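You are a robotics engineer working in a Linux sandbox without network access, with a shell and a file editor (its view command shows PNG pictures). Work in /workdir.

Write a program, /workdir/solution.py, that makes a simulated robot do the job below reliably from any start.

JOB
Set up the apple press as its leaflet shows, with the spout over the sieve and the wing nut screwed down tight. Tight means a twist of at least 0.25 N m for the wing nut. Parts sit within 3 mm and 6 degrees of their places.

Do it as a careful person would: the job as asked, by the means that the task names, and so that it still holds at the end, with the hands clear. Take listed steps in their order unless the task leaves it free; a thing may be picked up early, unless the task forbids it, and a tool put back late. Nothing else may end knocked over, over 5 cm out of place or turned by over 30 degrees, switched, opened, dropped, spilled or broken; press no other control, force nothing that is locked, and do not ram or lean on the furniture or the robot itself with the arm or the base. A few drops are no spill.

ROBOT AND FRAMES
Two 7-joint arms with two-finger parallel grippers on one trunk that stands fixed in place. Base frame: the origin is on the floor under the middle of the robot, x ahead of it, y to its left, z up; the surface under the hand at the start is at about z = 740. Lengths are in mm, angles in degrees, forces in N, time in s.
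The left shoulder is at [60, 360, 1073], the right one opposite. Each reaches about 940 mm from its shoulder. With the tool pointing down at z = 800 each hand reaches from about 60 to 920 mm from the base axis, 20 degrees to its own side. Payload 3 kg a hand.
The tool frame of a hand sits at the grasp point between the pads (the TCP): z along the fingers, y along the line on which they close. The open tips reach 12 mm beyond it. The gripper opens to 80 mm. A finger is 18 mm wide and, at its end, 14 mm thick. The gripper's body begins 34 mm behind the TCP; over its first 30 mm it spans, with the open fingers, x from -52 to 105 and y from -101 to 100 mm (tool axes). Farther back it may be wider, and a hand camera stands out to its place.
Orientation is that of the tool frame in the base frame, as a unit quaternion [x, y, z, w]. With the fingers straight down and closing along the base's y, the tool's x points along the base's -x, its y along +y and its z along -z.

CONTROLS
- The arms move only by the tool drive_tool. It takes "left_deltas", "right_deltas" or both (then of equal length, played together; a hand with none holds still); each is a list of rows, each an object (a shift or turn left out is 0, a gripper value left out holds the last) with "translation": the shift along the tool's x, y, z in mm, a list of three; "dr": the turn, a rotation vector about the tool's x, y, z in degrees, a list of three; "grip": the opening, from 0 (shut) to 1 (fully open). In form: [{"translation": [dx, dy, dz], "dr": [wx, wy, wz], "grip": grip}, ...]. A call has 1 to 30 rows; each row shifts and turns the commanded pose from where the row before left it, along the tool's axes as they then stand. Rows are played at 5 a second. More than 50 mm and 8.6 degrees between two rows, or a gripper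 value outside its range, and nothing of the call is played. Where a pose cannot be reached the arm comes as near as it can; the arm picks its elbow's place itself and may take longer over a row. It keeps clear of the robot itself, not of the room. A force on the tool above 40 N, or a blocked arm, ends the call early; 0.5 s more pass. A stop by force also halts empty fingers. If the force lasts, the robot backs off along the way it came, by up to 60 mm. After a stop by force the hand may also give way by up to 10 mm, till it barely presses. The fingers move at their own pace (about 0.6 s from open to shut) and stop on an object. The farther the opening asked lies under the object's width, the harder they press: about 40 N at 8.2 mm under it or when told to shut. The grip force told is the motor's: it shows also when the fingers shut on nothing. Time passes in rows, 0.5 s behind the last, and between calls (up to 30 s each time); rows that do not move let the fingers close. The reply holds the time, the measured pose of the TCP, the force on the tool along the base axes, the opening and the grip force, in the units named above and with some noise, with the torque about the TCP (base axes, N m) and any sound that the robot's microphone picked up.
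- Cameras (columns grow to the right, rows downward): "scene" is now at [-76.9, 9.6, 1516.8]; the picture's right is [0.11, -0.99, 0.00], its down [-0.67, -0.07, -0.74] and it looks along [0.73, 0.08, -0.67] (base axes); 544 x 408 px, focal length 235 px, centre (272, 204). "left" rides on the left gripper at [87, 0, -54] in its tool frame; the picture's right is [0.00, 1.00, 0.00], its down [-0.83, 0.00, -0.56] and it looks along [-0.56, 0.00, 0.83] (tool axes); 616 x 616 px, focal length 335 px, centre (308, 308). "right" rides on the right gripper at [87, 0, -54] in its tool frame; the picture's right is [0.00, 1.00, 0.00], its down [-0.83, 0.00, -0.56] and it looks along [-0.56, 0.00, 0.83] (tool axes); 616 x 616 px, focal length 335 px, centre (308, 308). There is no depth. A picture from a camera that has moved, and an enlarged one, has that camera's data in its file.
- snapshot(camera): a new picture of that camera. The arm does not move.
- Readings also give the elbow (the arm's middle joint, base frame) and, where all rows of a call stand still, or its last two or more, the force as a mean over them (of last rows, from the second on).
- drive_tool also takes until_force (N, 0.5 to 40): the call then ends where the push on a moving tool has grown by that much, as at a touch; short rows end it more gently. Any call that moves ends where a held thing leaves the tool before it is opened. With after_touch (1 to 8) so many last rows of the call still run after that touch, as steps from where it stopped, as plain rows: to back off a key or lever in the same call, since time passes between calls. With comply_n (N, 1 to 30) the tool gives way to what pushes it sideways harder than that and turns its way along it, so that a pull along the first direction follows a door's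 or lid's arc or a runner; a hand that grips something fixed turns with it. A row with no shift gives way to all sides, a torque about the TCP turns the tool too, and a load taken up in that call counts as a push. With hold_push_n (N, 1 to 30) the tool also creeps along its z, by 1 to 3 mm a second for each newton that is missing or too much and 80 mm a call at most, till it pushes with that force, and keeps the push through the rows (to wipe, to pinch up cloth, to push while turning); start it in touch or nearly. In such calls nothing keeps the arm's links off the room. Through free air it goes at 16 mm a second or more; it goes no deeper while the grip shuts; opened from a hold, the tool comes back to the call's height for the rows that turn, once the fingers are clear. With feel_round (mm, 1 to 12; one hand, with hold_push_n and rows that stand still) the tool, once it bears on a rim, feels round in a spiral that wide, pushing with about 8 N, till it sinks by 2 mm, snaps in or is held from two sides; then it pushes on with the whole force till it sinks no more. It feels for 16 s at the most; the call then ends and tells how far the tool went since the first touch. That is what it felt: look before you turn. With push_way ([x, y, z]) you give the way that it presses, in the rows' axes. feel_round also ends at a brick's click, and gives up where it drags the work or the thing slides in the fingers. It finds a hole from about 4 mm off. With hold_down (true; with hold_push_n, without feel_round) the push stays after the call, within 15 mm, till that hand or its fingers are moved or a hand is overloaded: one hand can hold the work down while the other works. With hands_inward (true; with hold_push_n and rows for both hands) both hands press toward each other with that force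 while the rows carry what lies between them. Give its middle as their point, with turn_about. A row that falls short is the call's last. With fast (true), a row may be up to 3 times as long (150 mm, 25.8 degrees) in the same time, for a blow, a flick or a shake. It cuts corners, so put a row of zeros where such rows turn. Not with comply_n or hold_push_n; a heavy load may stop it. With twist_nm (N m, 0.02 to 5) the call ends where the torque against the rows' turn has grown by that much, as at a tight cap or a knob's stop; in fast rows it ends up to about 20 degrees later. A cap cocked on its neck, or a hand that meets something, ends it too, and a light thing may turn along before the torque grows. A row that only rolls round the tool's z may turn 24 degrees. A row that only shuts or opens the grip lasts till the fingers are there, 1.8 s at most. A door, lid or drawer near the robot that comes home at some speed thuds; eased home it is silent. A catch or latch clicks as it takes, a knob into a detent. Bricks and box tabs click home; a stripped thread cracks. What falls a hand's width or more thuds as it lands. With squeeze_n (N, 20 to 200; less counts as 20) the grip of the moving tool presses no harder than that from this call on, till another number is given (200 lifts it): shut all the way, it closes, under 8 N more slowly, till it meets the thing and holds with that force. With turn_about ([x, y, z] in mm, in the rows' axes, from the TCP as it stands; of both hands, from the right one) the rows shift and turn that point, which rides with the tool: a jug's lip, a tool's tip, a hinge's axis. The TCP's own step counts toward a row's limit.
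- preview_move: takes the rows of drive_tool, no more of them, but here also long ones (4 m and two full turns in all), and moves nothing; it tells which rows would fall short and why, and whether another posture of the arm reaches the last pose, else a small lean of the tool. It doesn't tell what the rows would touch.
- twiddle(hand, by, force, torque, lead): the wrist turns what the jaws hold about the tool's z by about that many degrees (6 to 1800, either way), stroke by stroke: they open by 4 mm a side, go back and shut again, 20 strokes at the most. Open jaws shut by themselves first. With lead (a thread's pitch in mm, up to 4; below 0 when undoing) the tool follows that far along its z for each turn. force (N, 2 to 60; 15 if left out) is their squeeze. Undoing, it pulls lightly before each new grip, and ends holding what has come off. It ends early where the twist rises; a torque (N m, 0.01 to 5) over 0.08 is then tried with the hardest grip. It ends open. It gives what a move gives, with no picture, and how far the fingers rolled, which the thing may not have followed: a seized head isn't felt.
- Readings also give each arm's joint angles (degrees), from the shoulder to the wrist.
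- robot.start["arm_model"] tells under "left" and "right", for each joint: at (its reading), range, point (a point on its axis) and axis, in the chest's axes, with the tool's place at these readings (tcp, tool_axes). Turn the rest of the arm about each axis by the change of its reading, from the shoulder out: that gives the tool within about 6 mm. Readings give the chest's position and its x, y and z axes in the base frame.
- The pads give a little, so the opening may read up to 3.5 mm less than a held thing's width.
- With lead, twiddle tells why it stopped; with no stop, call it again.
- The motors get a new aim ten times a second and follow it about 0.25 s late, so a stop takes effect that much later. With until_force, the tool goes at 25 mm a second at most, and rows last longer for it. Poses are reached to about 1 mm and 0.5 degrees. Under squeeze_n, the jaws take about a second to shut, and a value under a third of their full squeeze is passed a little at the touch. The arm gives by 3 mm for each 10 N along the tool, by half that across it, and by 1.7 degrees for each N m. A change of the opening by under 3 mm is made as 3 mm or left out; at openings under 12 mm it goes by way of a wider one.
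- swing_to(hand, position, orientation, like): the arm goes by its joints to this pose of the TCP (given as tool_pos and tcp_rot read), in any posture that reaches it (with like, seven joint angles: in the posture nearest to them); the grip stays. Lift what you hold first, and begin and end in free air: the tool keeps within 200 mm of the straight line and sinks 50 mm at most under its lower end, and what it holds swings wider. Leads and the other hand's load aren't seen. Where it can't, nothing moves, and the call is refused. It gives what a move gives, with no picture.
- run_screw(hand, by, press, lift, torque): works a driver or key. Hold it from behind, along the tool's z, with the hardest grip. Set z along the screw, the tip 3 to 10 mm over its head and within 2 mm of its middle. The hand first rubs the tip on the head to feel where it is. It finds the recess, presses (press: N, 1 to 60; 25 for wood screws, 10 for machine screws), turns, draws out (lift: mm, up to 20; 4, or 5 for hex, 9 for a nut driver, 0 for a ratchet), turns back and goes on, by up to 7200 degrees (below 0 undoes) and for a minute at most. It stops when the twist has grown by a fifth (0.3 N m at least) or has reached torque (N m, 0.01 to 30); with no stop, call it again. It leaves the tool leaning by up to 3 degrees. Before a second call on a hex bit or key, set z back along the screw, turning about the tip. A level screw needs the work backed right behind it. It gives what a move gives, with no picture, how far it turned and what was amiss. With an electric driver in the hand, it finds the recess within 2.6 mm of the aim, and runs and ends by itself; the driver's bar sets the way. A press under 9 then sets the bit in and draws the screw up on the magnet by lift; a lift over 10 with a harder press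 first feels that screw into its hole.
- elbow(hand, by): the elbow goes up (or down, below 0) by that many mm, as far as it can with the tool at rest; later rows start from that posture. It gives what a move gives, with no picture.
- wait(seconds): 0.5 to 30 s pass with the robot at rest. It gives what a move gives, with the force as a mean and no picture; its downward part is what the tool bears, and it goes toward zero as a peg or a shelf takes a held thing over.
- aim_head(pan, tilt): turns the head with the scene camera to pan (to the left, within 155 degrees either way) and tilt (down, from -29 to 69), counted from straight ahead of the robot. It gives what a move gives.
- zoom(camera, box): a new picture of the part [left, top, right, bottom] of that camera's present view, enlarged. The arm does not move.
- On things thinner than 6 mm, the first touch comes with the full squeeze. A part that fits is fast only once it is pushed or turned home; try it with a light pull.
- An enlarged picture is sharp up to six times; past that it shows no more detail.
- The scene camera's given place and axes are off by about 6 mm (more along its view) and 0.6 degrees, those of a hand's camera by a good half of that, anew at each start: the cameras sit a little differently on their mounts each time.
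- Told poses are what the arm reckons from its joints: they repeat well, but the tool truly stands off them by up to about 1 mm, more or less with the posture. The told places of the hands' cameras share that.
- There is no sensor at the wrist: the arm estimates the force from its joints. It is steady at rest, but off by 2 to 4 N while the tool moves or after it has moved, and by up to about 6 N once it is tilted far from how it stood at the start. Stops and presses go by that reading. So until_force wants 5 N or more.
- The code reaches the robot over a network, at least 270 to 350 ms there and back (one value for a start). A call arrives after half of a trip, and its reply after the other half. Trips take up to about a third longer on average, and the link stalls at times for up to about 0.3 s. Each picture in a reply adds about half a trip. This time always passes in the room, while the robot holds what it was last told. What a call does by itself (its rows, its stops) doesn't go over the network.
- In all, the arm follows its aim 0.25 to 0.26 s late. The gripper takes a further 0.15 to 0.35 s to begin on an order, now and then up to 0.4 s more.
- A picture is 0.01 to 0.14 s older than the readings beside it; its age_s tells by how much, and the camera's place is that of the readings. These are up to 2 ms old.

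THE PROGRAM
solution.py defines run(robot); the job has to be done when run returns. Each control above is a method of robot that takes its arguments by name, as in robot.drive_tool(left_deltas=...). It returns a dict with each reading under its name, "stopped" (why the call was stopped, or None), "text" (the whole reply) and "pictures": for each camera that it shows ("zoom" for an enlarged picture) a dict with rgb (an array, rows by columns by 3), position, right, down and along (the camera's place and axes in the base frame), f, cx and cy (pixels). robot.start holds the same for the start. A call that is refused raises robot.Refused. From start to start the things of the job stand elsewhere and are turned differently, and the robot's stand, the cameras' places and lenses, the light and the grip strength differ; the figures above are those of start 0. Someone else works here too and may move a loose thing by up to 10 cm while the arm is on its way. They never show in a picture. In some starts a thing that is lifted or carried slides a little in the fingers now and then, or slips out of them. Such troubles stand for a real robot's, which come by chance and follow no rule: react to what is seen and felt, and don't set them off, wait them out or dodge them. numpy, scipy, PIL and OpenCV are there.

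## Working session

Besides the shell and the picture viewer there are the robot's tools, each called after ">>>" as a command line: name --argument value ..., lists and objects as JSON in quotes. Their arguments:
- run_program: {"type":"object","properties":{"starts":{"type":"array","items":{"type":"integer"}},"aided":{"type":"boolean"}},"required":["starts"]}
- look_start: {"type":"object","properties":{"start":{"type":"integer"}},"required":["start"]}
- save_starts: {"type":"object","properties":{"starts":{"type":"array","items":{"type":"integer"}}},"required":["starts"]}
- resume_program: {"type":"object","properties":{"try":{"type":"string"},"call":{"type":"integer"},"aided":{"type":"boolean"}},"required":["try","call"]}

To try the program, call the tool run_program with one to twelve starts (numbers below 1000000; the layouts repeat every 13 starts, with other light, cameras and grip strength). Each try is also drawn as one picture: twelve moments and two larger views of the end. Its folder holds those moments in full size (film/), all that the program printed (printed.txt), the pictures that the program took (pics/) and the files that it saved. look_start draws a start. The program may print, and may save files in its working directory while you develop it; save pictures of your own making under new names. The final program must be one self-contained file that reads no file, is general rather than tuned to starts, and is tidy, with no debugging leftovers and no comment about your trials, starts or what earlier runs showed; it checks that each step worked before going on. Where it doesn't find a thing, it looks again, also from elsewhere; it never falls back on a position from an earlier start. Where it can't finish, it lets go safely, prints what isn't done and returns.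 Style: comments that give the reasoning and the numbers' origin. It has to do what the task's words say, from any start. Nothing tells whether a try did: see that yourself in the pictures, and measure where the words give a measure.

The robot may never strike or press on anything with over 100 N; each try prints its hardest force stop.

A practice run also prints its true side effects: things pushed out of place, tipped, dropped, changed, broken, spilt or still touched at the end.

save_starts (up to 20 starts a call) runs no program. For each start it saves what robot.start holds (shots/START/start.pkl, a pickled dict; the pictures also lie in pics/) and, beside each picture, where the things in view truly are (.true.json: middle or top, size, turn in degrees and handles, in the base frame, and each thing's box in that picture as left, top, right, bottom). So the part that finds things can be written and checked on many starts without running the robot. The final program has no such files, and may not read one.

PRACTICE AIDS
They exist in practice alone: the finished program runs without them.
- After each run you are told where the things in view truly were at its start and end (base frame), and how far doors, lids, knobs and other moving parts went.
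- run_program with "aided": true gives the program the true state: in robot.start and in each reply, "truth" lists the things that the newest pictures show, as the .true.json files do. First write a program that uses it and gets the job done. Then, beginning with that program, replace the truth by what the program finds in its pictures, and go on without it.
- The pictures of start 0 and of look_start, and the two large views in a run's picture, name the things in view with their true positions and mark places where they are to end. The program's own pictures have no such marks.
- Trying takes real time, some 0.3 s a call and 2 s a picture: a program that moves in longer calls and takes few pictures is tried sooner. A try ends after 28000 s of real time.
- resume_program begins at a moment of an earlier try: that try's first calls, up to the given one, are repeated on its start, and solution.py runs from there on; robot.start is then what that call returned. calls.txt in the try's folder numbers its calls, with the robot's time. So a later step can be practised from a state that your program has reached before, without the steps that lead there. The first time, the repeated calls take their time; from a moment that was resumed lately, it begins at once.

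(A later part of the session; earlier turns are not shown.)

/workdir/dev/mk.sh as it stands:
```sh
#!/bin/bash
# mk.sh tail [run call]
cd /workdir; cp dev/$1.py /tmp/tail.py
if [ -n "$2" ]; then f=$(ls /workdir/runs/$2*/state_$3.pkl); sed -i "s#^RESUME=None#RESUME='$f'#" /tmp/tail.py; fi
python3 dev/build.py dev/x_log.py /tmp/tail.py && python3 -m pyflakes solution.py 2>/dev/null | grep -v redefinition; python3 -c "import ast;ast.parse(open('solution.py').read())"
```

```bash
cd /workdir && cat src/g_job.py
```

```text
# ======================================================================================
# The job, in three layers: moving and looking, planning, and handling.
# ======================================================================================
def aim(target, bearing, elevation, distance, flipped=False):
    """The tool's pose at which its camera looks at the target along this bearing, and down by this elevation.
    With the fingers straight down, the camera looks down by 55.8 degrees."""
    if flipped:
        T = turn((bearing + 180) * EZ) @ turn((180 - elevation - 55.8) * EY) @ DOWN
    else:
        T = turn(bearing * EZ) @ turn((elevation - 55.8) * EY) @ DOWN
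    camera = T @ CAMERA
    return shift(*(np.array(target) - camera[:3, 2] * distance - camera[:3, 3])) @ T


def table_views(arm):
    """Two looks at the arm's half of the table from the robot's side, and two from straight above its far part."""
    s = arm.sign
    return [aim((700, s * 420, TABLE_Z), 0, 75, 450), aim((700, s * 120, TABLE_Z), -s * 15, 75, 450),
            aim((800, s * 100, TABLE_Z), s * 20, 90, 450, True), aim((830, s * 400, TABLE_Z), s * 20, 90, 450, True)]


Shot = namedtuple("Shot", "picture tool opening")
Move = namedtuple("Move", "cost arm thing grasp source goal")  # source, goal: the part's pose before and after
NUT_SEAT = 247.2  # the plate's top above the table
TOUCH = 7.0  # N; the force reading wanders by up to 4
SEEN = 0.45  # a thing is there if this share of its edges is found
BAG_TILT = 50.0  # a bag that is held by its ends can be brought so near to upright before the gripper's body is down


def by_its_ends(thing, grasp):
    return thing.kind is BAG and abs(grasp.pose[2, 1]) > 0.9


class Scene:
    """What is known of the table, and the moves that keep it known."""

    def __init__(self, robot):
        self.link = Link(robot)
        self.arms = [Arm(self.link, side) for side in ("left", "right")]
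        self.things, self.built = [], []  # built: the parts in their places, in the order of the steps
        self.stand = self.top = None
        self.clutter = np.zeros((1, 3))

    def press(self):
        """The parts of the finished press."""
        return [Thing(step.kind, self.stand.pose @ step.place) for step in STEPS]

    def room(self, without=None, finished=False):
        """What is in the way; if asked, with the finished press."""
        things = self.things + (self.press() if finished else [])
        return Room(np.vstack([self.clutter] + [t.points for t in things if t is not without and t.pose is not None]), self.top)

    def known(self):
        return [(t.kind.shape, t.pose) for t in self.things if t.pose is not None]

    def near(self, pose, without=None):
        """The things that may hide something at this pose."""
        return [(t.kind.shape, t.pose) for t in self.things
                if t is not without and t.pose is not None and norm(t.pose[:2, 3] - pose[:2, 3]) < 250]

    def loose(self):
        return [t for t in self.things if t is not self.stand and t not in self.built]

    def travel(self, arm, goal, opening=None):
        for other in self.arms:
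            if other is not arm and norm(difference(other.home, other.pose)) > 10:
                self.follow_route(other, other.home)
        self.follow_route(arm, goal, opening)

    def route(self, arm, goal, opening=None):
        load = apply(arm.grip, arm.held.kind.shape.skin[::4]) if arm.held else None
        return find_route(arm, arm.pose, arm.reading("joint angles")[6], goal, max(opening or 0, arm.opening),
                          self.room(arm.held), load)

    def follow_route(self, arm, goal, opening=None):
        way = self.route(arm, goal, opening)
        if way is None:
            raise Trouble(f"the {arm.side} hand has no free way")
        stopped = arm.drive(way, 25 if arm.held else 45, opening=opening, rest=1)  # gently with a load
        if stopped:
            raise Trouble(f"the {arm.side} hand was stopped on its way: {stopped}")
        if norm(difference(goal, arm.pose)) > 12:
            raise Trouble(f"the {arm.side} hand fell short")
        if goal is arm.home and not arm.held and arm.drift > 15:
            arm.regain_posture()
        elif goal[2, 3] > TABLE_Z + TIP_Z:
            arm.raise_elbow()

    def shoot(self, arm, points=None):
        """A picture by the hand's camera, enlarged to these points if there are any."""
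        if points is None:
            picture = self.link.call("snapshot", camera=arm.side)["pictures"][arm.side]
        else:
            lens = self.link.robot.start["pictures"][arm.side]
            local = apply(inv(arm.pose @ arm.mount), points)
            pixels = local[:, :2] / local[:, 2:] * lens["f"] + (lens["cx"], lens["cy"])
            size = len(lens["rgb"])
            side = int(np.clip(np.ptp(pixels, axis=0).max() + 40, size / 4, size))
            left, top = np.clip((pixels.min(0) + pixels.max(0) - side) / 2, 0, size - side).astype(int).tolist()
            picture = self.link.call("zoom", camera=arm.side, box=[left, top, left + side, top + side])["pictures"]["zoom"]
        camera = pose_of([picture["right"], picture["down"], picture["along"]], picture["position"])
        return Shot(picture, camera @ inv(CAMERA), arm.opening)

    @staticmethod
    def view_of(arm, shot):
        return hand_view(shot.picture, shift(*arm.offset) @ shot.tool, arm.mount, shot.opening)

    def look(self, arm):
        return self.view_of(arm, self.shoot(arm))

    def visit(self, arm, poses, points=None):
        """Yields a shot from each of these poses that the hand can get to."""
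        for pose in poses:
            try:
                self.travel(arm, pose)
            except Trouble:
                continue
            if points is not None:
                self.link.call("wait", seconds=0.5)  # an enlarged picture would show the arm still settling
            yield self.shoot(arm, points)

    def overview(self):
        return [self.view_of(arm, shot) for arm in self.arms for shot in self.visit(arm, table_views(arm))]

    def still_there(self, thing, views):
        others = [(shape, pose) for shape, pose in self.known() if pose is not thing.pose]
        good = best_views(thing.kind, thing.pose, views, others)[:3]
        return fit(thing.kind.shape, thing.pose, good, (2, 2, 1, 0.5, 0.5, 2), others)[1] > SEEN

    def survey(self):
        """Finds the stand, calibrates both hand cameras on it, and finds the parts and what else is in the way."""
        for arm in self.arms:
            arm.drive([raised(arm.pose, arm.home[2, 3] - arm.pose[2, 3]), arm.home])
        shots = []
        for aside in (0, -70):
            for arm in self.arms:
                shots += [(arm, shot) for shot in self.visit(arm, shift(aside, aside * arm.sign) @ table_views(arm))]
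            views = [self.view_of(*shot) for shot in shots]
            found = detect(STAND, views, table_map(views), [], 1, together=1, rise=5)
            if found:
                break
        else:
            raise Trouble("the stand was not found")
        self.stand = Thing(STAND, flat_pose(*found[0][:2, 3], TABLE_Z, yaw_of(found[0])))
        self.things = [self.stand] + [Thing(kind) for kind in PARTS for _ in range(kind.count)]
        for arm in self.arms[::-1]:
            self.calibrate(arm, [shot for taker, shot in shots if taker is arm])
        views = [self.view_of(*shot) for shot in shots]
        self.top = table_map(views)
        for kind in PARTS:
            poses = detect(kind, views, self.within_reach(), self.known(), kind.count)
            for thing, pose in zip([t for t in self.things if t.kind is kind], poses):
                thing.pose = pose
        for thing in self.things:
            if thing.pose is None:
                self.search(thing)
        self.clutter = clutter(views, self.top, self.known())

    def calibrate(self, arm, wide_shots):
        """Looks at the stand from four sides.  A camera that is off its told place would see it move."""
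        middle = apply(self.stand.pose, (-30, 0, 60))
        poses = [aim(middle, arm.sign * bearing, elevation, distance)
                 for bearing, elevation, distance in ((40, 70, 360), (-20, 56, 380), (-90, 60, 380), (-140, 80, 360))]
        shots, offsets = list(wide_shots), []
        for shot in self.visit(arm, poses, self.stand.points):
            shots.append(shot)
            offsets.append(arm.pose[:3, 3] - shot.tool[:3, 3])
        arm.offset = np.mean(offsets or [arm.offset], 0)
        arm.mount, arm.stand, share = calibrate([(self.view_of(arm, shot), shift(*arm.offset) @ shot.tool)
                                                 for shot in shots], self.stand.pose)
        if share < 0.5:
            raise Trouble(f"the {arm.side} camera could not be calibrated")
        self.stand.pose = arm.stand

    def within_reach(self):
        """The cells of the table on which a part may lie: the arms reach 940."""
        far = np.min([norm(grid(*AREA) - arm.shoulder[:2]) for arm in self.arms], 0)
        return self.top & (far < 960).reshape(self.top.shape)

    def look_around(self, spot, points=None):
        """The nearer arm, and up to four of its views of a spot from different sides, enlarged to the points if any."""
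        target = np.r_[spot[:2], TABLE_Z + (120 if norm(spot[:2] - self.stand.pose[:2, 3]) < 120 else 30)]
        arm = min(self.arms, key=lambda a: norm(a.shoulder - target))
        bearing = heading(target - arm.shoulder)
        sides = [(-65, 62), (0, 62), (65, 62), (0, 90), (35, 50), (-35, 50), (0, 45)]
        poses = [aim(target, bearing + aside, elevation, 370, elevation == 90) for aside, elevation in sides]
        return arm, [self.view_of(arm, shot) for shot in itertools.islice(self.visit(arm, poses, points), 4)]

    def find_at(self, kind, spot, views, last_seen):
        """Looks for a part in views of a spot: as it was last seen, resting nearby, in its place, then lying anyhow.
        Returns its pose, or None."""
        known, nearby = self.known(), self.top & (norm(grid(*AREA) - spot[:2]) < 200).reshape(self.top.shape)
        guesses = ([] if last_seen is None else [last_seen]) + detect(kind, views, nearby, known, 1)
        guesses += [t.pose for t in self.press()[len(self.built):][:1] if t.kind is kind and norm((t.middle - spot)[:2]) < 150]
        found = [(None, 0.0)] + [settle(kind, T, views, known) for T in guesses]
        # A right pose is borne out by 0.7 or more, a wrong one seldom by 0.55.
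        for tilts, enough in (((0, 22.5), 0.7), (np.arange(45, 181, 22.5), 0.6)):
            if max(merit for _, merit in found) < enough:
                found.append(find_fallen(kind, views, spot, known, tilts))
        pose, merit = max(found, key=lambda entry: entry[1])
        return pose if merit > SEEN else None

    def confirm(self, thing, pose):
        """Checks a find in enlarged views, which also tell a thing from its like turned over: by the edges found, less
        those missed.  Returns the arm that saw it, or None."""
        kind, known = thing.kind, self.known()
        arm, views = self.look_around(apply(pose, kind.shape.middle), 1.4 * Thing(kind, pose).points - 0.4 * apply(pose, kind.shape.middle))
        found = [settle(kind, T, views, known) for T in spun(kind, pose, [0 * EX, 180 * pose[:3, 0], 180 * pose[:3, 1]]) if views]
        found = [(edge_count(kind.shape, T, views) * (merit - SEEN), T) for T, merit in found if merit > SEEN]
        thing.pose = max(found, key=lambda entry: entry[0], default=(0, None))[1]
        return arm if found else None

    def search(self, thing):
        """Looks for a part where it was last seen, then wherever its colour shows.  Returns the arm that saw it."""
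        spots, tried = [] if thing.pose is None else [thing.middle], []
        last_seen, thing.pose = thing.pose, None  # it is no longer in the way there
        for wide in (False, True):
            if wide:
                likely = likely_places(thing.kind, self.overview(), self.within_reach(), self.known(), 3)
                spots = [apply(T, thing.kind.shape.middle) for T in likely] + [self.stand.middle]
            for spot in spots:
                if all(norm((spot - other)[:2]) > 60 for other in tried):
                    tried.append(spot)
                    views = self.look_around(spot)[1]
                    pose = self.find_at(thing.kind, spot, views, None if wide else last_seen) if len(views) > 1 else None
                    arm = pose is not None and self.confirm(thing, pose)
                    if arm:
                        return arm
        raise Trouble(f"a {thing.kind.name} was not found")


class Planner(Scene):
    """Chooses hands, grasps and moves.  A cost of 1 is about that of a strained posture or a narrow gap."""

    def __init__(self, robot):
        super().__init__(robot)
        self.mishaps = Counter()  # by arm and grasp

    @contextmanager
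    def supposing(self, things):
        """Lets plans be made as if only these things were there."""
        real, self.things = self.things, things
        try:
            yield
        finally:
            self.things = real

    def over_stand(self, thing):
        """Whether a loose part lies where the press is built."""
        local = apply(inv(self.stand.pose), thing.points)
        return ((local[:, 2] > 17) & ((norm(local[:, :2]) < 85) | (norm(local[:, :2] - (RING_X, 0)) < 45))).any()

    def lift_for(self, thing):
        """How far a part has to go straight up: over the spindle's tip, if it lies on the press."""
        if norm((thing.middle - self.stand.pose[:3, 3])[:2]) > 70:
            return LOOK_HEIGHT
        return max(LOOK_HEIGHT, TABLE_Z + TIP_Z + 25 - thing.points[:, 2].min())

    def rate(self, arm, thing, grasps, poses, lift, room):
        """Moves that have the hand on a thing at the best of these poses, one for each grasp."""
        return [Move(cost + 0.4 * self.mishaps[arm, id(grasp)] ** 2, arm, thing, grasp, T, T)
                for grasp, cost, T in zip(grasps, *rate_grasps(arm, grasps, poses, lift, room))]

    def departures(self, arm, thing, table=GRASPS):
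        return self.rate(arm, thing, table[thing.kind.name], turns_of(thing.kind, thing.pose), self.lift_for(thing), self.room())

    def arrivals(self, arm, thing, step, grasps):
        pose = raised(arm.stand @ step.place, step.drop)
        return self.rate(arm, thing, grasps, turns_of(thing.kind, pose), step.over - step.drop, self.room(thing))

    @staticmethod
    def joined(starts, ends):
        """The moves from each start to the end with the same grasp."""
        return [a._replace(cost=a.cost + b.cost + a.grasp.cost, goal=b.goal) for a, b in zip(starts, ends)]

    @staticmethod
    def cheapest(moves):
        return min((m for m in moves if m and np.isfinite(m.cost)), key=lambda m: m.cost, default=None)

    @staticmethod
    def best_few(moves, number=5):
        return sorted((m for m in moves if np.isfinite(m.cost)), key=lambda m: m.cost + m.grasp.cost)[:number]
< truncated lines 283-665 >
...rns the pose that the bag is left in."""
        bag = Thing(BAG, arm.pose @ arm.grip)
        arm.drive([], opening=FULL_OPENING, rest=2)
        edge = shift(*bag.points[bag.points[:, 2].argmin()])
        tip = max(apply(arm.pose, [(0, side * FULL_OPENING / 2, 12) for side in (1, -1)]), key=lambda point: point[2])
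        axis = unit(np.cross(bag.pose[:3, 2], EZ))
        turns = [edge @ turn(angle * axis) @ inv(edge) for angle in np.linspace(0, tilt_of(bag.pose), 9)]
        # The fingertip rises a little off its circle, so that it never wedges the bag against the table.
        arm.drive([shift(*apply(T, tip) - tip + 0.6 * k * EZ) @ arm.pose for k, T in enumerate(turns)], until_force=2 * TOUCH)
        upright = turns[-1] @ bag.pose
        return raised(upright, TABLE_Z - upright[2, 3])

    def drag(self, move):
        arm, thing, tool = move.arm, move.thing, self.approach(move)
        pull = shift(*(move.goal - move.source)[:3, 3])
        if thing.fallen and apply(tool, 12 * EZ)[2] < thing.points[:, 2].max():  # the fingertips are beside it
            arm.drive([tool, pull @ tool], until_force=2 * TOUCH)
        elif arm.drive([raised(tool, -14)], until_force=TOUCH):
            arm.drive([pull @ arm.pose], 8, 3, hold_push_n=6, push_way=(-arm.pose[2, :3]).tolist())
        else:
            raise Trouble(f"the fingers did not meet a {thing.kind.name}")
        thing.pose = move.goal
        arm.drive([raised(arm.pose, self.lift_for(thing))], speed=20, rest=1)

    def see_resting(self, arm, thing, pose, within):
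        """Finds a thing that was just left on the table at about this pose."""
        thing.pose, share = locate(thing.kind, pose, [self.look(arm)], within, 2 * within, self.near(pose, thing))
        if share < 0.6 or lean_of(thing.kind, pose) > 5:
            self.search(thing)

    @staticmethod
    def misfit(arm, pose, step):
        """How far a part is from its place, as a share of the 3 mm and 6 degrees that the task allows."""
        miss, middle = inv(arm.stand @ step.place) @ pose, step.kind.shape.middle
        if step.kind is NUT:  # it may be anywhere on its way down the thread
            miss = raised(miss, np.clip(-miss[2, 3], 0, step.place[2, 3] - NUT_SEAT))
        turned = wrap(yaw_of(miss), step.kind.period) if step.kind not in (BEAKER, SIEVE, CAGE, PLATE, NUT) else 0
        return max(norm(apply(miss, middle) - middle) / 3, abs(turned) / 6, tilt_of(miss) / 6)

    def in_place(self, arm, pose, step):
        """A little is left for the error of measuring.  A bag that has sunk into the cage is trued up afterwards."""
        return pose is not None and self.misfit(arm, pose, step) < (4 if step.drop else 0.87)

    def measured(self, thing, views):
        """The pose of a part on the press, or None if it isn't seen.  A block that has slid lengthwise still fits
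        on its long edges, and a bag that has turned by a stitch on its seam, so these are tried, too."""
        others = self.near(thing.pose, thing)

        def fitted(T):
            return fit(thing.kind.shape, T, views, (2, 2, 0.7, 1, 1, 3), others)

        expected, best = fitted(thing.pose), fitted(locate(thing.kind, thing.pose, views, 14, 12, others)[0])
        pose, share = best if best[1] > expected[1] + 0.05 else expected
        if thing.kind is BAG:
            pose, share = max((fitted(pose @ turn(k * STITCH * EZ)) for k in (0, -1, 1)), key=lambda entry: entry[1])
        return pose if share > SEEN else None

    def accept(self, arm, thing, pose):
        """Counts the next step as done if the part, seen at this pose, is in its place."""
        step = STEPS[len(self.built)]
        if thing.kind is not step.kind or not self.in_place(arm, pose, step):
            return False
        self.built.append(thing)
        self.mishaps.clear()
        for hand in self.arms:
            hand.margin = ARM_MARGIN
        self.checks = 4 if thing.kind is BAG else 0
        return True

    def true_up(self):
        """A bag may be kicked aside as it lands, and in the cage no finger fits beside it.  Measures the cage and the
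        bags, and moves the worst of them if it is off its place by more than 0.62 of what is allowed."""
        steps = {thing: step for thing, step in zip(self.built, STEPS) if thing.kind in (CAGE, BAG)}
        cage, *bags = steps
        self.checks -= 1
        arm, views = self.look_around(cage.middle, cage.points)
        for thing in steps:
            pose = self.measured(thing, views)
            if pose is None:
                raise Trouble(f"a {thing.kind.name} is not seen in its place")
            thing.pose = pose
        misfits = {thing: self.misfit(arm, thing.pose, step) for thing, step in steps.items()}
        worst = max(steps, key=misfits.get)
        miss = (apply(arm.stand @ steps[worst].place, worst.kind.shape.middle) - worst.middle) * (1, 1, 0)
        self.move = self.plan_truing(worst, cage, miss) if self.checks and misfits[worst] > 0.62 else None
        if not self.move:
            self.checks = 0
            if misfits[worst] > 0.95 and len(bags) == 1:
                self.built.pop()  # the bag has to come out again
            elif misfits[worst] > 0.95:
                print(f"A {worst.kind.name} is off its place, and no finger can move it.")
        elif self.move.thing is cage:
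            self.slide_cage(self.move, unit(miss))
        else:
            self.drag(self.move)

    def slide_cage(self, move, way):
        """Takes the cage by its wall, slides it against the bag by all its play, and brings it back to the middle."""
        arm, cage = move.arm, move.thing
        self.close_on(move)
        centred = shift(*(arm.stand - cage.pose)[:2, 3]) @ cage.pose
        for goal in (shift(*3.2 * way) @ centred, centred):  # the cage has 2.8 of play, and the arm gives a little
            arm.drive([goal @ inv(arm.grip)], speed=2, rest=2)
        self.let_go(arm, centred, self.lift_for(cage))

    def advance(self):
        """Does the next move."""
        self.move = None
        for arm in self.arms:
            if arm.drift > 60:
                self.travel(arm, arm.home)
        if self.checks and self.built and self.built[-1].kind is BAG:
            self.true_up()
            return
        if len(self.built) == len(STEPS):
            self.screw()
            return
        step = STEPS[len(self.built)]
        move, final = self.plan(step)
        self.move, arm, thing = move, move.arm, move.thing
        if not move.grasp.width:
            self.drag(move)
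            self.see_resting(arm, thing, move.goal, 25)
        elif not final:
            self.take(move)
            self.lay_down(arm, move.goal)
        else:
            self.put(move, step)

    def empty_hand(self, arm):
        thing = arm.held
        thing.pose = arm.pose @ arm.grip
        if not arm.holding:
            arm.held = None
            return
        under_tip = TABLE_Z + TIP_Z - thing.points[:, 2].min()
        if self.over_stand(thing) and under_tip > 0:
            self.lift(arm, under_tip + 10)
        move = self.plan_landing(Move(0.0, arm, thing, arm.grasp, arm.pose @ inv(arm.grasp.pose), None))
        free = move and self.route(arm, raised(move.goal @ arm.grasp.pose, HOVER))
        self.lay_down(arm, move.goal if free else self.move.source)

    def recover(self):
        """After a trouble: empties the hands and looks at everything again, first at the part that was handled."""
        for arm in self.arms:
            if arm.held:
                self.empty_hand(arm)
        handled = [thing for thing in self.loose() if self.move and thing is self.move.thing]
        for thing in handled:
            self.accept(self.search(thing), thing, thing.pose)
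        views = self.overview()
        if not self.still_there(self.stand, views):
            self.find_stand(views)
        for thing in self.loose():
            if thing not in handled and (thing.pose is None or not self.still_there(thing, views)):
                self.accept(self.search(thing), thing, thing.pose)
        self.inspect()
        self.clutter = clutter(views, self.top, self.known())

    def follow_stand(self, push):
        """Where the stand has been pushed, what is built on it has gone along."""
        for thing in [self.stand] + self.built:
            thing.pose = push @ thing.pose
        for arm in self.arms:
            arm.stand = push @ arm.stand

    def find_stand(self, views):
        """What is built on the stand hides much of it, so each guess is judged with that in place."""
        last = self.stand.pose
        for guess in likely_places(STAND, views, self.top, [], 3):
            pose = locate(STAND, guess, best_views(STAND, guess, views, ())[:1] or views, 18, 180)[0]
            self.follow_stand(pose @ inv(self.stand.pose))
            if self.still_there(self.stand, views):
                return
        self.follow_stand(last @ inv(self.stand.pose))

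    def inspect(self):
        """Looks whether the stand and the parts that lie open on it are still in their places.  A part that is found
        elsewhere counts as loose again, and so do those of the later steps; but none comes out from under the nut."""
        arm, views = self.look_around(self.stand.pose[:3, 3], np.vstack([t.points for t in [self.stand] + self.built]))
        pose, share = locate(STAND, arm.stand, views, 14, 8, self.near(arm.stand, self.stand))
        if share > SEEN and norm(difference(pose, arm.stand)) > 1.5:  # less is the error of measuring
            self.follow_stand(pose @ inv(arm.stand))
        for k, (thing, step) in enumerate(zip(self.built, STEPS)):
            if self.built[-1].kind is NUT and thing.kind is not NUT:
                continue
            place = thing.pose
            shown, whole = (edge_count(thing.kind.shape, place, views, hiding) for hiding in (self.near(place, thing), ()))
            if shown > 0.5 * whole and not self.in_place(arm, self.measured(thing, views), step):
                try:
                    if not self.in_place(self.search(thing), thing.pose, step):
                        del self.built[k:]
                        return
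                except Trouble:
                    print(f"A {thing.kind.name} can't be made out on the press, but is nowhere else.")
                thing.pose = place

    def see_nut(self, arm, nut):
        """Finds the nut on the spindle under the hand.  Returns its height over the seat."""
        seated = flat_pose(*apply(arm.stand, NUT_SEAT * EZ), yaw_of(arm.pose @ DOWN))
        views, others = [self.look(arm)], self.near(seated, nut)
        shifts = grid(span(1, 1), span(1, 1), np.arange(12))
        pose = scan(NUT.shape, spun(NUT, seated, np.outer(span(90, 3), EZ)), shifts, views, 1.0, others)
        pose, share = fit(NUT.shape, pose, views, (0.7, 0.7, 1, 0.01, 0.01, 5), others)
        if share < SEEN:
            raise Trouble("the nut is not seen on the spindle")
        nut.pose = pose
        return (pose - seated)[2, 3]

    def screw(self):
        """Runs the nut down with the half-open fingers as a spanner on its wings."""
        nut, tight = self.built[-1], False
        # Over the seat, the wings' tops come down from 50 to 40.  The fingertips are 12 under the TCP, the body 34 over it.
        above, astride = 72, 31

        def tool_at(arm, height, yaw):
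            return flat_pose(*apply(arm.stand, (NUT_SEAT + height) * EZ), yaw) @ DOWN

        options = [(arm.chain.postures(tool_at(arm, above, yaw)[None])[1][0], arm, yaw)
                   for arm in self.arms for yaw in yaw_of(nut.pose) + np.array([0, 180])]
        _, arm, yaw = min(options, key=lambda option: option[0])
        self.travel(arm, tool_at(arm, above, yaw), 42)
        for _ in range(20):  # 10 mm at a pitch of 1.75 make twelve half turns
            if arm.free_roll[1] > 180:
                arm.roll(-180)
            height = self.see_nut(arm, nut)
            if tight and height > 3:
                raise Trouble("the nut binds above its seat")
            if tight:
                self.tight = True
                return
            yaw = yaw_of(arm.pose @ DOWN)
            if abs(wrap(yaw_of(nut.pose) - yaw, 180)) > 15:
                yaw += wrap(yaw_of(nut.pose) - yaw, 180)
                arm.drive([tool_at(arm, above, yaw)])
            if arm.drive([tool_at(arm, astride, yaw)], until_force=TOUCH):
                raise Trouble("the fingers met the nut's wings")
            tight = arm.roll(arm.free_roll[0], 8, twist_nm=0.42) and self.feels_tight(arm)
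            arm.roll(-45)  # back to the middle between the wings
            arm.drive([raised(arm.pose, above - astride)])
        raise Trouble("the nut does not get tight")

    @staticmethod
    def feels_tight(arm):
        """Turns on by small steps until the twist is plain at rest.  Its reading wanders by 0.2 N m."""
        for _ in range(8):
            arm.roll(2, rest=1)
            if arm.reading("ft_torque")[2] > 0.55:
                return True
        return False

    def assemble(self):
        """Moves on until the nut is tight.  Gives up when the same trouble comes a fifth time at one step."""
        troubles, shaken = Counter(), False
        for _ in range(6 * len(STEPS)):
            try:
                if shaken:
                    self.recover()
                shaken = False
                self.advance()
            except Trouble as trouble:
                shaken = True
                troubles[len(self.built), str(trouble)] += 1
                if max(troubles.values()) == 5:
                    raise
                print(f"Looking again: {trouble}.")
                if self.move:
                    self.mishaps[self.move.arm, id(self.move.grasp)] += 1
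            if self.tight:
                return
        raise Trouble("too many moves were needed")

    def withdraw(self):
        """Leaves the hands empty and clear.  What is still held is lowered until it rests, and let go there."""
        for arm in sorted(self.arms, key=lambda a: not a.held):
            try:
                if arm.held and arm.holding:
                    arm.drive([raised(arm.pose, TABLE_Z - arm.pose[2, 3])], until_force=TOUCH)
                    self.let_go(arm, arm.pose @ arm.grip, LOOK_HEIGHT)
                arm.held = None
                self.follow_route(arm, arm.home)
            except Trouble as trouble:
                print(f"While withdrawing: {trouble}.")


def run(robot):
    job = Job(robot)
    try:
        job.survey()
        job.assemble()
        print("The press is set up and the nut is tight.")
    except Trouble as trouble:
        undone = [f"placing a {step.kind.name}" for step in STEPS[len(job.built):]] + ["tightening the nut"]
        print(f"Giving up: {trouble}. Not done: {', '.join(undone)}.")
    job.withdraw()
```

```bash
cd /workdir && sed -n 280,668p src/g_job.py
```

```text
    @staticmethod
    def best_few(moves, number=5):
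        return sorted((m for m in moves if np.isfinite(m.cost)), key=lambda m: m.cost + m.grasp.cost)[:number]

    def free_spots(self, thing, arms, elsewhere):
        """Places on the table with room for a thing, the handiest for these arms first."""
        radius = norm((thing.kind.shape.skin - thing.kind.shape.middle)[:, :2]).max()
        cells, room = grid(*AREA), self.room(None if elsewhere else thing, finished=True)
        air, inside = cKDTree(room.points[:, :2]).query(cells)[0] - radius, room.inside_edge(cells) - radius
        # A hand works best about 600 from its shoulder, with air around the thing, and away from the table's edge.
        cost = sum(np.abs(norm(cells - arm.shoulder[:2]) - 600) for arm in arms)
        cost += 3 * np.maximum(0, 70 - air) + 3 * np.maximum(0, 90 - inside)
        cost[(air < 14) | (inside < 15)] = np.inf
        spots = []
        while len(spots) < 4 and np.isfinite(cost.min()):
            spots.append(cells[cost.argmin()])
            cost[norm(cells - spots[-1]) < 90] = np.inf
        return spots

    @staticmethod
    def landings(kind, attitude, spots):
        """The poses in which a thing, held in this attitude and turned about the vertical, touches the table at the spots."""
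        down = shift(*-apply(attitude, kind.shape.middle)[:2], -apply(attitude, kind.shape.skin)[:, 2].min()) @ attitude
        return [flat_pose(*spot, TABLE_Z, yaw) @ down for spot in spots for yaw in range(0, 360, 30)]

    def plan_detour(self, starts, ends):
        """The cheapest move to a spot on the table from which the part can be brought to one of the ends."""
        moves = []
        for first, second in itertools.product(self.arms, self.arms):
            before, after = (self.best_few([m for m in some if m.arm is arm]) for some, arm in ((starts, first), (ends, second)))
            if not before or not after:
                continue
            thing = before[0].thing
            before, room = [m for m in before if m.thing is thing], self.room(thing)
            least = sum(m[0].cost + m[0].grasp.cost for m in (before, after))
            for pose in self.landings(thing.kind, thing.kind.rest, self.free_spots(thing, (first, second), False)):
                if moves and self.cheapest(moves).cost < least + 1.0:
                    break
                there = self.cheapest(self.joined(before, self.rate(first, thing, [m.grasp for m in before], [pose], LOOK_HEIGHT, room)))
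                on = there and self.cheapest(self.joined(
                    self.rate(second, thing, [m.grasp for m in after], turns_of(thing.kind, pose), LOOK_HEIGHT, room), after))
                if on:
                    moves.append(there._replace(cost=there.cost + on.cost))
        return self.cheapest(moves)

    def plan_landing(self, start):
        """The move on from this start to a free spot.  What the hand can't turn upright it sets down tilted,
        so that it tips the rest of the way, or at least comes to lie better for the next try."""
        arm, thing, kind = start.arm, start.thing, start.thing.kind
        spots, room, now = self.free_spots(thing, [arm], True), self.room(thing), slant(kind, start.source)
        if by_its_ends(thing, start.grasp):
            # It is set on the edge of its bottom, and the hand needs room to go on from there: see stand_up.
            poses = [T for T in self.landings(BAG, turn(-np.sign(start.grasp.pose[1, 2]) * BAG_TILT * EX), spots)
                     if room.air_on_way(shift(*-90 * T[:2, 2]) @ T @ start.grasp.pose, start.grasp, LOOK_HEIGHT)]
            return poses and self.cheapest(self.joined([start], self.rate(arm, thing, [start.grasp], poses, LOOK_HEIGHT, room)))
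        attitudes = [kind.rest, start.source]
        if now > FALLEN:
            closing = unit((start.source @ start.grasp.pose)[:3, 1] * (1, 1, 0))
            attitudes += [turn(angle * closing) @ start.source for angle in span(130, 10)]
            attitudes += [turn((x, y, 0)) @ kind.rest for tilt in range(10, 51, 8) for x, y in arc(tilt)]
        for fall in (0, 30)[:1 + (kind is PLATE)] if spots else ():  # let go from higher up, the hand can lean further
            options = []
            for attitude in attitudes:
                tool = raised(self.landings(kind, attitude, spots[:1])[0], fall) @ start.grasp.pose
                if over_table(tool, hand_boxes(opening_for(start.grasp))).min() > 1:
                    final = toppled(kind, attitude)
                    if slant(kind, final) < max(now - FALLEN, FALLEN):
                        options.append((slant(kind, final) / 5 + tilt_of(final @ inv(attitude)) / 10 + fall / 10, attitude))
            for cost, attitude in sorted(options, key=lambda option: option[0])[:10]:
                poses = raised(self.landings(kind, attitude, spots), fall)
                move = self.cheapest(self.joined([start], self.rate(arm, thing, [start.grasp], poses, LOOK_HEIGHT, room)))
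                if move:
                    return move._replace(cost=move.cost + cost)
        return None

    def shoving_starts(self, arm, thing, way):
        """The best holds from which to move a thing this way without a grasp.  One that rests is dragged by its top;
        one that has fallen over would roll or jam under the fingers, and is pushed from behind."""
        if thing.fallen:
            points, centre = thing.points, thing.points.mean(0)
            behind = centre + way * (((points - centre) @ way).min() - 20)
            behind[2] = max(TABLE_Z + 3, points[:, 2].max() - 34)  # the gripper's body, 46 behind the tips, passes over it
            presses, poses = presses_at([behind], thing.pose), [thing.pose]
        elif thing.kind in (BLOCK, BOARD, NUT):  # the others would tip
            presses, poses = PRESSES[thing.kind.name], turns_of(thing.kind, thing.pose)
        else:
            return []
        return self.best_few(self.rate(arm, thing, presses, poses, LOOK_HEIGHT, self.room()))

    def plan_drag(self, thing):
        """The cheapest straight drag or push after which a hand can take the thing."""
        moves, room, finished = [], self.room(thing), self.room(thing, finished=True)
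        points, grasps = thing.points[::5], (ALL_GRASPS if thing.fallen else GRASPS)[thing.kind.name]
        for arm in self.arms if points[:, 2].min() < TABLE_Z + 4 else ():
            starts = None
            for angle in span(75, 25):
                way = apply(turn(angle * EZ), unit((arm.shoulder - thing.middle) * (1, 1, 0)))
                if starts is None or thing.fallen:
                    starts = self.shoving_starts(arm, thing, way)
                for length in (50, 100, 150) if starts else ():
                    air = np.array([room.tree.query(points + way * gone)[0].min() for gone in np.linspace(0, length, 11)])
                    if (air < np.minimum(8, air[0] + np.linspace(0, 0.2 * length, 11))).any():  # it must draw away from neighbours
                        continue
                    poses = [shift(*way * length * part) for part in (0.33, 0.67, 1)]
                    move = next((m for m in starts if all(
                        self.cheapest(self.rate(arm, thing, [m.grasp], [T @ m.source], LOOK_HEIGHT, room)) for T in poses)), None)
                    if move:
                        goal = poses[-1] @ move.source
                        after = self.rate(arm, thing, grasps, turns_of(thing.kind, goal), LOOK_HEIGHT, finished)
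                        after = min(20, *(m.cost + m.grasp.cost for m in after))
                        moves.append(move._replace(cost=move.cost + after + length / 100, goal=goal))
        return self.cheapest(moves)

    def plan_tipping(self, thing):
        """A board that lies aslant on its batten offers no hold.  A short drag on its top edge tips it the other way."""
        points = thing.points
        top = points[points[:, 2] > points[:, 2].max() - 2].mean(0)
        presses = [Grasp(inv(thing.pose) @ flat_pose(*top + 15 * EZ, yaw) @ DOWN, 0, 0, 0) for yaw in range(0, 360, 30)]
        move = self.cheapest(m for arm in self.arms for m in self.rate(arm, thing, presses, [thing.pose], LOOK_HEIGHT, self.room()))
        pull = 22 * unit((top - points.mean(0)) * (1, 1, 0))  # past its balance, which is 13 away
        return move and move._replace(goal=shift(*pull) @ move.source)

    def handiest_starts(self, thing):
        table = GRASPS if lean_of(thing.kind, thing.pose) < 10 else ALL_GRASPS
        return [m for arm in self.arms for m in self.best_few(self.departures(arm, thing, table), 16)]

    def plan_turning(self, start):
        """The move on from this start that leaves a fallen thing lying as it does, but so that it can be righted."""
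        arm, thing, room = start.arm, start.thing, self.room(start.thing)
        ends = [self.rate(arm, thing, [start.grasp], [pose], LOOK_HEIGHT, room)[0]
                for pose in self.landings(thing.kind, start.source, self.free_spots(thing, [arm], False)[:1])]
        for move in self.best_few(self.joined([start] * len(ends), ends), 12):
            moved = Thing(thing.kind, move.goal)
            with self.supposing([moved if t is thing else t for t in self.things]):
                if any(map(self.plan_landing, self.handiest_starts(moved))):
                    return move
        return None

    def plan_aside(self, thing):
        """The cheapest move of a thing to somewhere handier, by any means."""
        starts = self.handiest_starts(thing)
        move = self.cheapest(map(self.plan_landing, starts))
        if not move and starts and thing.fallen:
            move = self.plan_turning(self.cheapest(starts))
        if not move and thing.kind is BOARD and 110 < tilt_of(thing.pose) < 165:
            move = self.plan_tipping(thing)
        return move or self.plan_drag(thing)

    def plan_clearing(self, thing):
        """A move that takes a neighbour out of the way to a thing."""
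        for other in sorted(self.loose(), key=lambda t: norm(t.middle - thing.middle))[1:5]:
            with self.supposing([t for t in self.things if t is not other]):
                helps = self.plan_aside(thing)
            move = helps and self.plan_aside(other)
            if move:
                return move
        return None

    def plan_fetch(self):
        """An early move of a part that the hands could hardly get at past the press when its turn has come."""
        for thing in self.loose():
            last = max(k for k, step in enumerate(STEPS) if step.kind is thing.kind)
            with self.supposing([self.stand, thing] + self.press()[:last]):
                later = min(m.cost + m.grasp.cost for arm in self.arms for m in self.departures(arm, thing))
                stuck = np.isinf(later) and not self.plan_drag(thing)
            move = self.plan_aside(thing) if later > 4 else None
            if move and (stuck or move.cost < later - 1):
                return move
            move = stuck and self.plan_clearing(thing)
            if move:
                return move
        return None

    def plan_truing(self, thing, cage, way):
        """The move that shifts the cage, or a bag in it, this way.  The cage's wall does the pushing; but it would turn
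        a bag that has to go along its flat side, which is therefore dragged by its top."""
        along, across = np.abs(way @ thing.pose[:3, :2])
        if thing.kind is BAG and along > max(across, 1.8):
            move = self.cheapest(m for arm in self.arms for m in self.departures(arm, thing, PRESSES))
            return move and move._replace(goal=shift(*way + 2 * unit(way)) @ move.source)  # the bag leans, the arm gives
        square = [T for T in turns_of(CAGE, cage.pose) if abs(T[:3, 0] @ unit(way)) > 0.75]  # or the cage would swivel
        return self.cheapest(self.best_few(
            m for arm in self.arms for m in self.rate(arm, cage, RIM_HOLDS, square, self.lift_for(cage), self.room()))[:1])

    def plan_step(self, step):
        """The next move toward this step, and whether it ends in the step's place."""
        things = [t for t in self.loose() if t.kind is step.kind]
        strays = sorted(filter(self.over_stand, self.loose()), key=lambda t: -t.points[:, 2].max())
        if len(strays) > 1 or strays and strays[0] not in things:
            return self.plan_aside(strays[0]), False
        fetch = not strays and step.kind is PAN and self.plan_fetch()
        if fetch:
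            return fetch, False
        things, starts, ends, direct = strays or things, [], [], []
        # A nut that has landed on its hub is already the way up that the spindle wants.
        table = ALL_GRASPS if step.kind is NUT and tilt_of(things[0].pose) < FALLEN else GRASPS
        ready = [t for t in things if table is ALL_GRASPS or not t.fallen]
        for arm in self.arms:
            arrivals = self.arrivals(arm, things[0], step, table[step.kind.name])
            ends += arrivals
            for thing in ready:
                departures = self.departures(arm, thing, table)
                starts += departures
                direct += self.joined(departures, arrivals)
        move = self.cheapest(direct)
        detour = self.plan_detour(starts, ends) if not move or move.cost > 4 else None
        if move and not (detour and detour.cost + 1 < move.cost):
            return move, True
        return detour or self.cheapest(map(self.plan_aside, things)) or self.cheapest(map(self.plan_clearing, things)), False

    def plan(self, step):
        """Like plan_step, but with free ways to the part and on to its goal."""
        for _ in range(12):
            move, final = self.plan_step(step)
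            if not move:
                break
            arm, thing, grasp = move.arm, move.thing, move.grasp
            start, opening = move.source @ grasp.pose, opening_for(grasp)
            end = raised(move.goal @ grasp.pose, step.over - step.drop if final else HOVER)
            load, q7 = apply(inv(grasp.pose), thing.kind.shape.skin[::4]), arm.chain.postures(start[None])[0][0, 6]
            if (self.route(arm, backed(start, grasp.back, self.lift_for(thing)), opening)
                    and (not grasp.width or find_route(arm, raised(start, 30), q7, end, opening, self.room(thing), load))):
                return move, final
            self.mishaps[arm, id(grasp)] += 8
        if self.built and self.built[-1].kind is CAGE and any(map(self.over_stand, self.loose())):
            self.built.pop()  # what has sunk into the cage can be reached once the cage is off
        for arm in self.arms:
            arm.margin = 0.0  # the next plan may be tighter
        raise Trouble(f"no hand can get at a {step.kind.name}")


class Job(Planner):
    def __init__(self, robot):
        super().__init__(robot)
        self.move, self.tight = None, False
        self.checks = 0  # how often the bag that went in last may still be looked at and trued up

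    def approach(self, move):
        """Looks at the thing from above its grasp, and goes on to 4 mm short of the grasp, which it returns."""
        arm, thing, grasp = move.arm, move.thing, move.grasp
        height = self.lift_for(thing)
        self.travel(arm, backed(move.source @ grasp.pose, grasp.back, height), opening_for(grasp))
        pose, share = locate(thing.kind, move.source, [self.look(arm)], 6, 6, self.near(move.source, thing))
        if share < SEEN:
            raise Trouble(f"a {thing.kind.name} was not where it had been")
        thing.pose, tool = pose, pose @ grasp.pose
        last = [backed(tool, grasp.back), backed(tool, 4)] if grasp.back else [raised(tool, 4)]
        if arm.drive([backed(tool, grasp.back, height - 20), *last], until_force=TOUCH):
            raise Trouble(f"the fingers met something on their way to a {thing.kind.name}")
        return tool

    def close_on(self, move):
        arm, thing, grasp = move.arm, move.thing, move.grasp
        arm.drive([self.approach(move)], until_force=TOUCH)
        arm.drive([], opening=0, rest=1)
        arm.held, arm.grasp, arm.grip = thing, grasp, inv(arm.pose) @ thing.pose
        if arm.opening > grasp.width + 4 or self.measure_grip(arm, True) < SEEN:
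            self.let_go(arm, thing.pose, self.lift_for(thing))
            raise Trouble(f"the fingers did not close on a {thing.kind.name} as they should")

    def lift(self, arm, height):
        """Lifts the held thing with a light pull.  One that is stuck is let go where it was."""
        thing, start = arm.held, arm.pose
        if arm.drive([raised(start, height)], until_force=2 * TOUCH):
            arm.drive([start], until_force=TOUCH)
            self.let_go(arm, arm.pose @ arm.grip, self.lift_for(thing))
            raise Trouble(f"a {thing.kind.name} is stuck")

    def take(self, move):
        self.close_on(move)
        self.lift(move.arm, self.lift_for(move.thing) if self.over_stand(move.thing) else 30)

    def measure_grip(self, arm, closed_now=False):
        """Finds how the thing sits in the fingers, and returns the share of its edges found.  One picture says little
        about its distance, so the pose that was measured on the table counts until the picture plainly differs."""
        if not arm.holding:
            return 0.0
        shape, shot = arm.held.kind.shape, self.shoot(arm)
        views, tool = [self.view_of(arm, shot)], shift(*arm.offset) @ shot.tool
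        others, last = self.near(tool, arm.held), tool @ arm.grip
        # Closing centres a thing and squares it to the pads; after that it can only slide and turn between them,
        # and sag if it is held by a thin wall.
        sag = 1.0 if arm.grasp.width < 10 else 0.1
        spread = (0.12, 0.7, 0.12, 0.5, 0.2, 0.7) if closed_now else (0.12, 0.1, 0.12, sag, 0.3, sag)
        pose, share = fit(shape, last, views, spread, others, tool)
        if share < 0.8:
            angles, slides = grid(span(21, 3), span(4.5 * sag, 1.5)), grid(span(12, 1.5), [0], span(12, 1.5))
            sags_about = unit(np.cross(tool[:3, 1], EZ))
            poses = [nudged(tool, np.r_[0, 0, 0, turned * tool[:3, 1] + sagged * sags_about]) @ arm.grip
                     for turned, sagged in angles]
            slid = scan(shape, poses, slides @ tool[:3, :3].T, views, 1.0, others,
                        0.002 * norm(angles)[:, None] + 0.004 * norm(slides))
            slid, better = fit(shape, slid, views, (1, 0.3, 1, max(sag, 0.3), 2, max(sag, 0.3)), others, tool)
            better *= min(1.0, edge_count(shape, slid, views, others) / max(edge_count(shape, pose, views, others), 1) + 0.2)
            if better > share + 0.15:
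                pose, share = slid, better
        if arm.held.kind is BAG and share < 0.87:  # its round side lets it twist every way
            twisted, better = max((settle(BAG, T, views, others) for T in (last, pose)), key=lambda entry: entry[1])
            if better > max(share + 0.09, 0.8):
                pose, share = twisted, better
        if share > SEEN:
            arm.grip, arm.held.pose = inv(tool) @ pose, pose
        return share

    def check_grip(self, arm, goal, step):
        """Makes sure that the held thing still sits so that the hand can put it at the goal."""
        thing, name = arm.held, step.kind.name
        if self.measure_grip(arm) < (0.7 if step.drop else SEEN):  # what sinks out of reach can't be taken again
            raise Trouble(f"a {name} is not plainly seen in the fingers")
        if step.drop and arm.opening < arm.grasp.width - 2 and sum(self.mishaps.values()) < 2:  # worth a new grasp or two
            raise Trouble(f"a {name} is wedged askew between the fingers, and would spring aside")
        held_as, end = arm.grasp._replace(pose=inv(arm.grip)), raised(goal, step.drop)
        if norm(difference(held_as.pose, arm.grasp.pose)) > 5 and not self.cheapest(
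                self.rate(arm, thing, [held_as], [end], step.over - step.drop, self.room(thing))):
            raise Trouble(f"a {name} has slid too far in the fingers")

    def bring(self, arm, goal, step):
        """Carries the held thing over the goal, and down to where it is about to go in."""
        passing = goal @ shift(y=5) if step.kind in (BAG, BOARD) else goal  # keeps their notches further off the spindle's tip
        way = [raised(passing, step.over), raised(passing, step.entry), raised(goal, step.entry)]
        self.travel(arm, way[0] @ inv(arm.grip))
        self.check_grip(arm, goal, step)
        if arm.drive(way @ inv(arm.grip), until_force=TOUCH):
            raise Trouble(f"a {step.kind.name} met something on its way down")

    def insert(self, arm, goal, step):
        """Lowers the held thing to where the hand can let it go.  If it catches, it is tried 1 and 2 mm to each side."""
        for aside in np.vstack([(0, 0), arc(1.0, count=4), arc(2.0, 22, 382, 8)]):
            self.check_grip(arm, goal, step)
            tool = shift(*aside) @ goal @ inv(arm.grip)
            arm.drive([raised(tool, step.entry)], rest=1)
            before, height = np.inf, step.entry
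            while height < before - 20:  # what was stopped after a good way has only rubbed
                arm.drive([raised(tool, step.drop or -2.5)], until_force=TOUCH)
                before, height = height, (arm.pose - tool)[2, 3]
                if height < step.drop + 1.5:
                    return
            arm.drive([raised(arm.pose, step.entry - height)], speed=10, rest=1)
        raise Trouble(f"a {step.kind.name} would not go in")

    def put(self, move, step):
        """Takes a part to its place and checks it there.  The opening pads may flick a light part aside by 2 mm;
        where nothing guides it, it is then set anew."""
        arm, thing, goal = move.arm, move.thing, raised(move.goal, -step.drop)
        self.take(move)
        self.bring(arm, goal, step)
        for may_set_anew in (True, True, False) if thing.kind in (BOARD, BLOCK) else (False,):
            self.insert(arm, goal, step)
            if step.kind is NUT:  # it is held from the side, with one finger under its wing
                self.let_go(arm, goal, 0, BACK_OFF)
            else:
                self.let_go(arm, goal, step.over - step.drop)
            pose = self.measured(thing, [self.look(arm)])
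            if pose is None or not (may_set_anew and 0.55 < self.misfit(arm, pose, step) < 1.3):
                break
            self.close_on(move._replace(source=pose))
            self.lift(arm, step.entry)
        if not self.accept(arm, thing, pose):
            raise Trouble(f"a {step.kind.name} does not seem to be in its place")

    @staticmethod
    def let_go(arm, pose, lift, back=0.0):
        """Opens the fingers, and leaves the thing at this pose: along the fingers, then upward."""
        arm.held.pose, arm.held, back = pose, None, back or arm.grasp.back
        arm.drive([], opening=min(max(opening_for(arm.grasp), arm.opening + 6), FULL_OPENING), rest=2)
        if arm.drive([backed(arm.pose, back, height) for height in (0, lift)], until_force=TOUCH):
            raise Trouble("the fingers caught on something")

    def lay_down(self, arm, pose):
        """Sets the held thing on the table, with the hand as planned: one that has slid settles as it is let go."""
        thing, tool = arm.held, pose @ arm.grasp.pose
        self.travel(arm, raised(tool, HOVER))
        self.measure_grip(arm)
        planned, held = (apply(T, thing.kind.shape.skin)[:, 2].min() for T in (pose, tool @ arm.grip))
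        arm.drive([raised(tool, planned - held - 2.5)], until_force=TOUCH)
        if by_its_ends(thing, arm.grasp) and tilt_of(pose) < BAG_TILT + 5:
            pose = self.stand_up(arm)
            self.let_go(arm, pose, LOOK_HEIGHT)
        else:
            self.let_go(arm, arm.pose @ arm.grip, LOOK_HEIGHT)
        self.see_resting(arm, thing, pose, 10)

    @staticmethod
    def stand_up(arm):
        """A bag that stands on the edge of its bottom would fall back, as it balances at a tilt of about 33 degrees.
        The fingers open, and the upper one draws it on round that edge.  Returns the pose that the bag is left in."""
        bag = Thing(BAG, arm.pose @ arm.grip)
        arm.drive([], opening=FULL_OPENING, rest=2)
        edge = shift(*bag.points[bag.points[:, 2].argmin()])
```

```bash
cd /workdir && bash dev/mk.sh x_run; cat dev/x_run.py; cat dev/t_end.py
```

```text
RESUME=None
_run=run
def run(robot):
    try:
        if RESUME:
            job=load_state(robot,RESUME); job.assemble(); job.withdraw()
        else: _run(robot)
    except Exception:
        log(traceback.format_exc()); print(traceback.format_exc()[-300:])
    log('== end cpu',round(time.process_time()))
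from common import *
PL={'beaker':[(0,-102.8)],'sieve':[(0,-102.8)],'pan':[(0,-10.5)],'cage':[(0,0)],'bag':[(0,27.2),(0,-27.2)],'board':[(0,27.3),(0,-27.3)],'block':[(0,23),(0,-23),(23,0),(-23,0)],'plate':[(0,0)],'nut':[(0,0)]}
for pat in sys.argv[1:]:
  for run in sorted(glob.glob(f'/workdir/runs/{pat}*')):
    fs=sorted(glob.glob(run+'/fits/*_truth.pkl')); seen={}
    for f in fs[-12:]:
        tr=pickle.load(open(f,'rb'))
        for t in tr:
            n=NAMES.get(t['name'])
            if n=='stand': st=t
    S=flat_pose(*st['centre'],st['yaw'])@shift(0,30); out={}
    for f in fs[-3:]:
        for t in pickle.load(open(f,'rb')):
            n=NAMES.get(t['name'])
            if n in PL:
                p=apply(inv(S),t['centre'])[:2]; k=np.argmin(norm(np.array(PL[n])-p)); d=p-PL[n][k]
                out[n+str(k)]=(norm(d),wrap(t['yaw']-st['yaw'],90) if n in('pan','bag','board','block') else 0)
    w=sorted(out,key=lambda k:-out[k][0])[:3]; y=max(out,key=lambda k:abs(out[k][1]))
    print(run[14:],len(out),*[f'{k} {out[k][0]:.1f}' for k in w],'| yaw',y,out[y][1])
```

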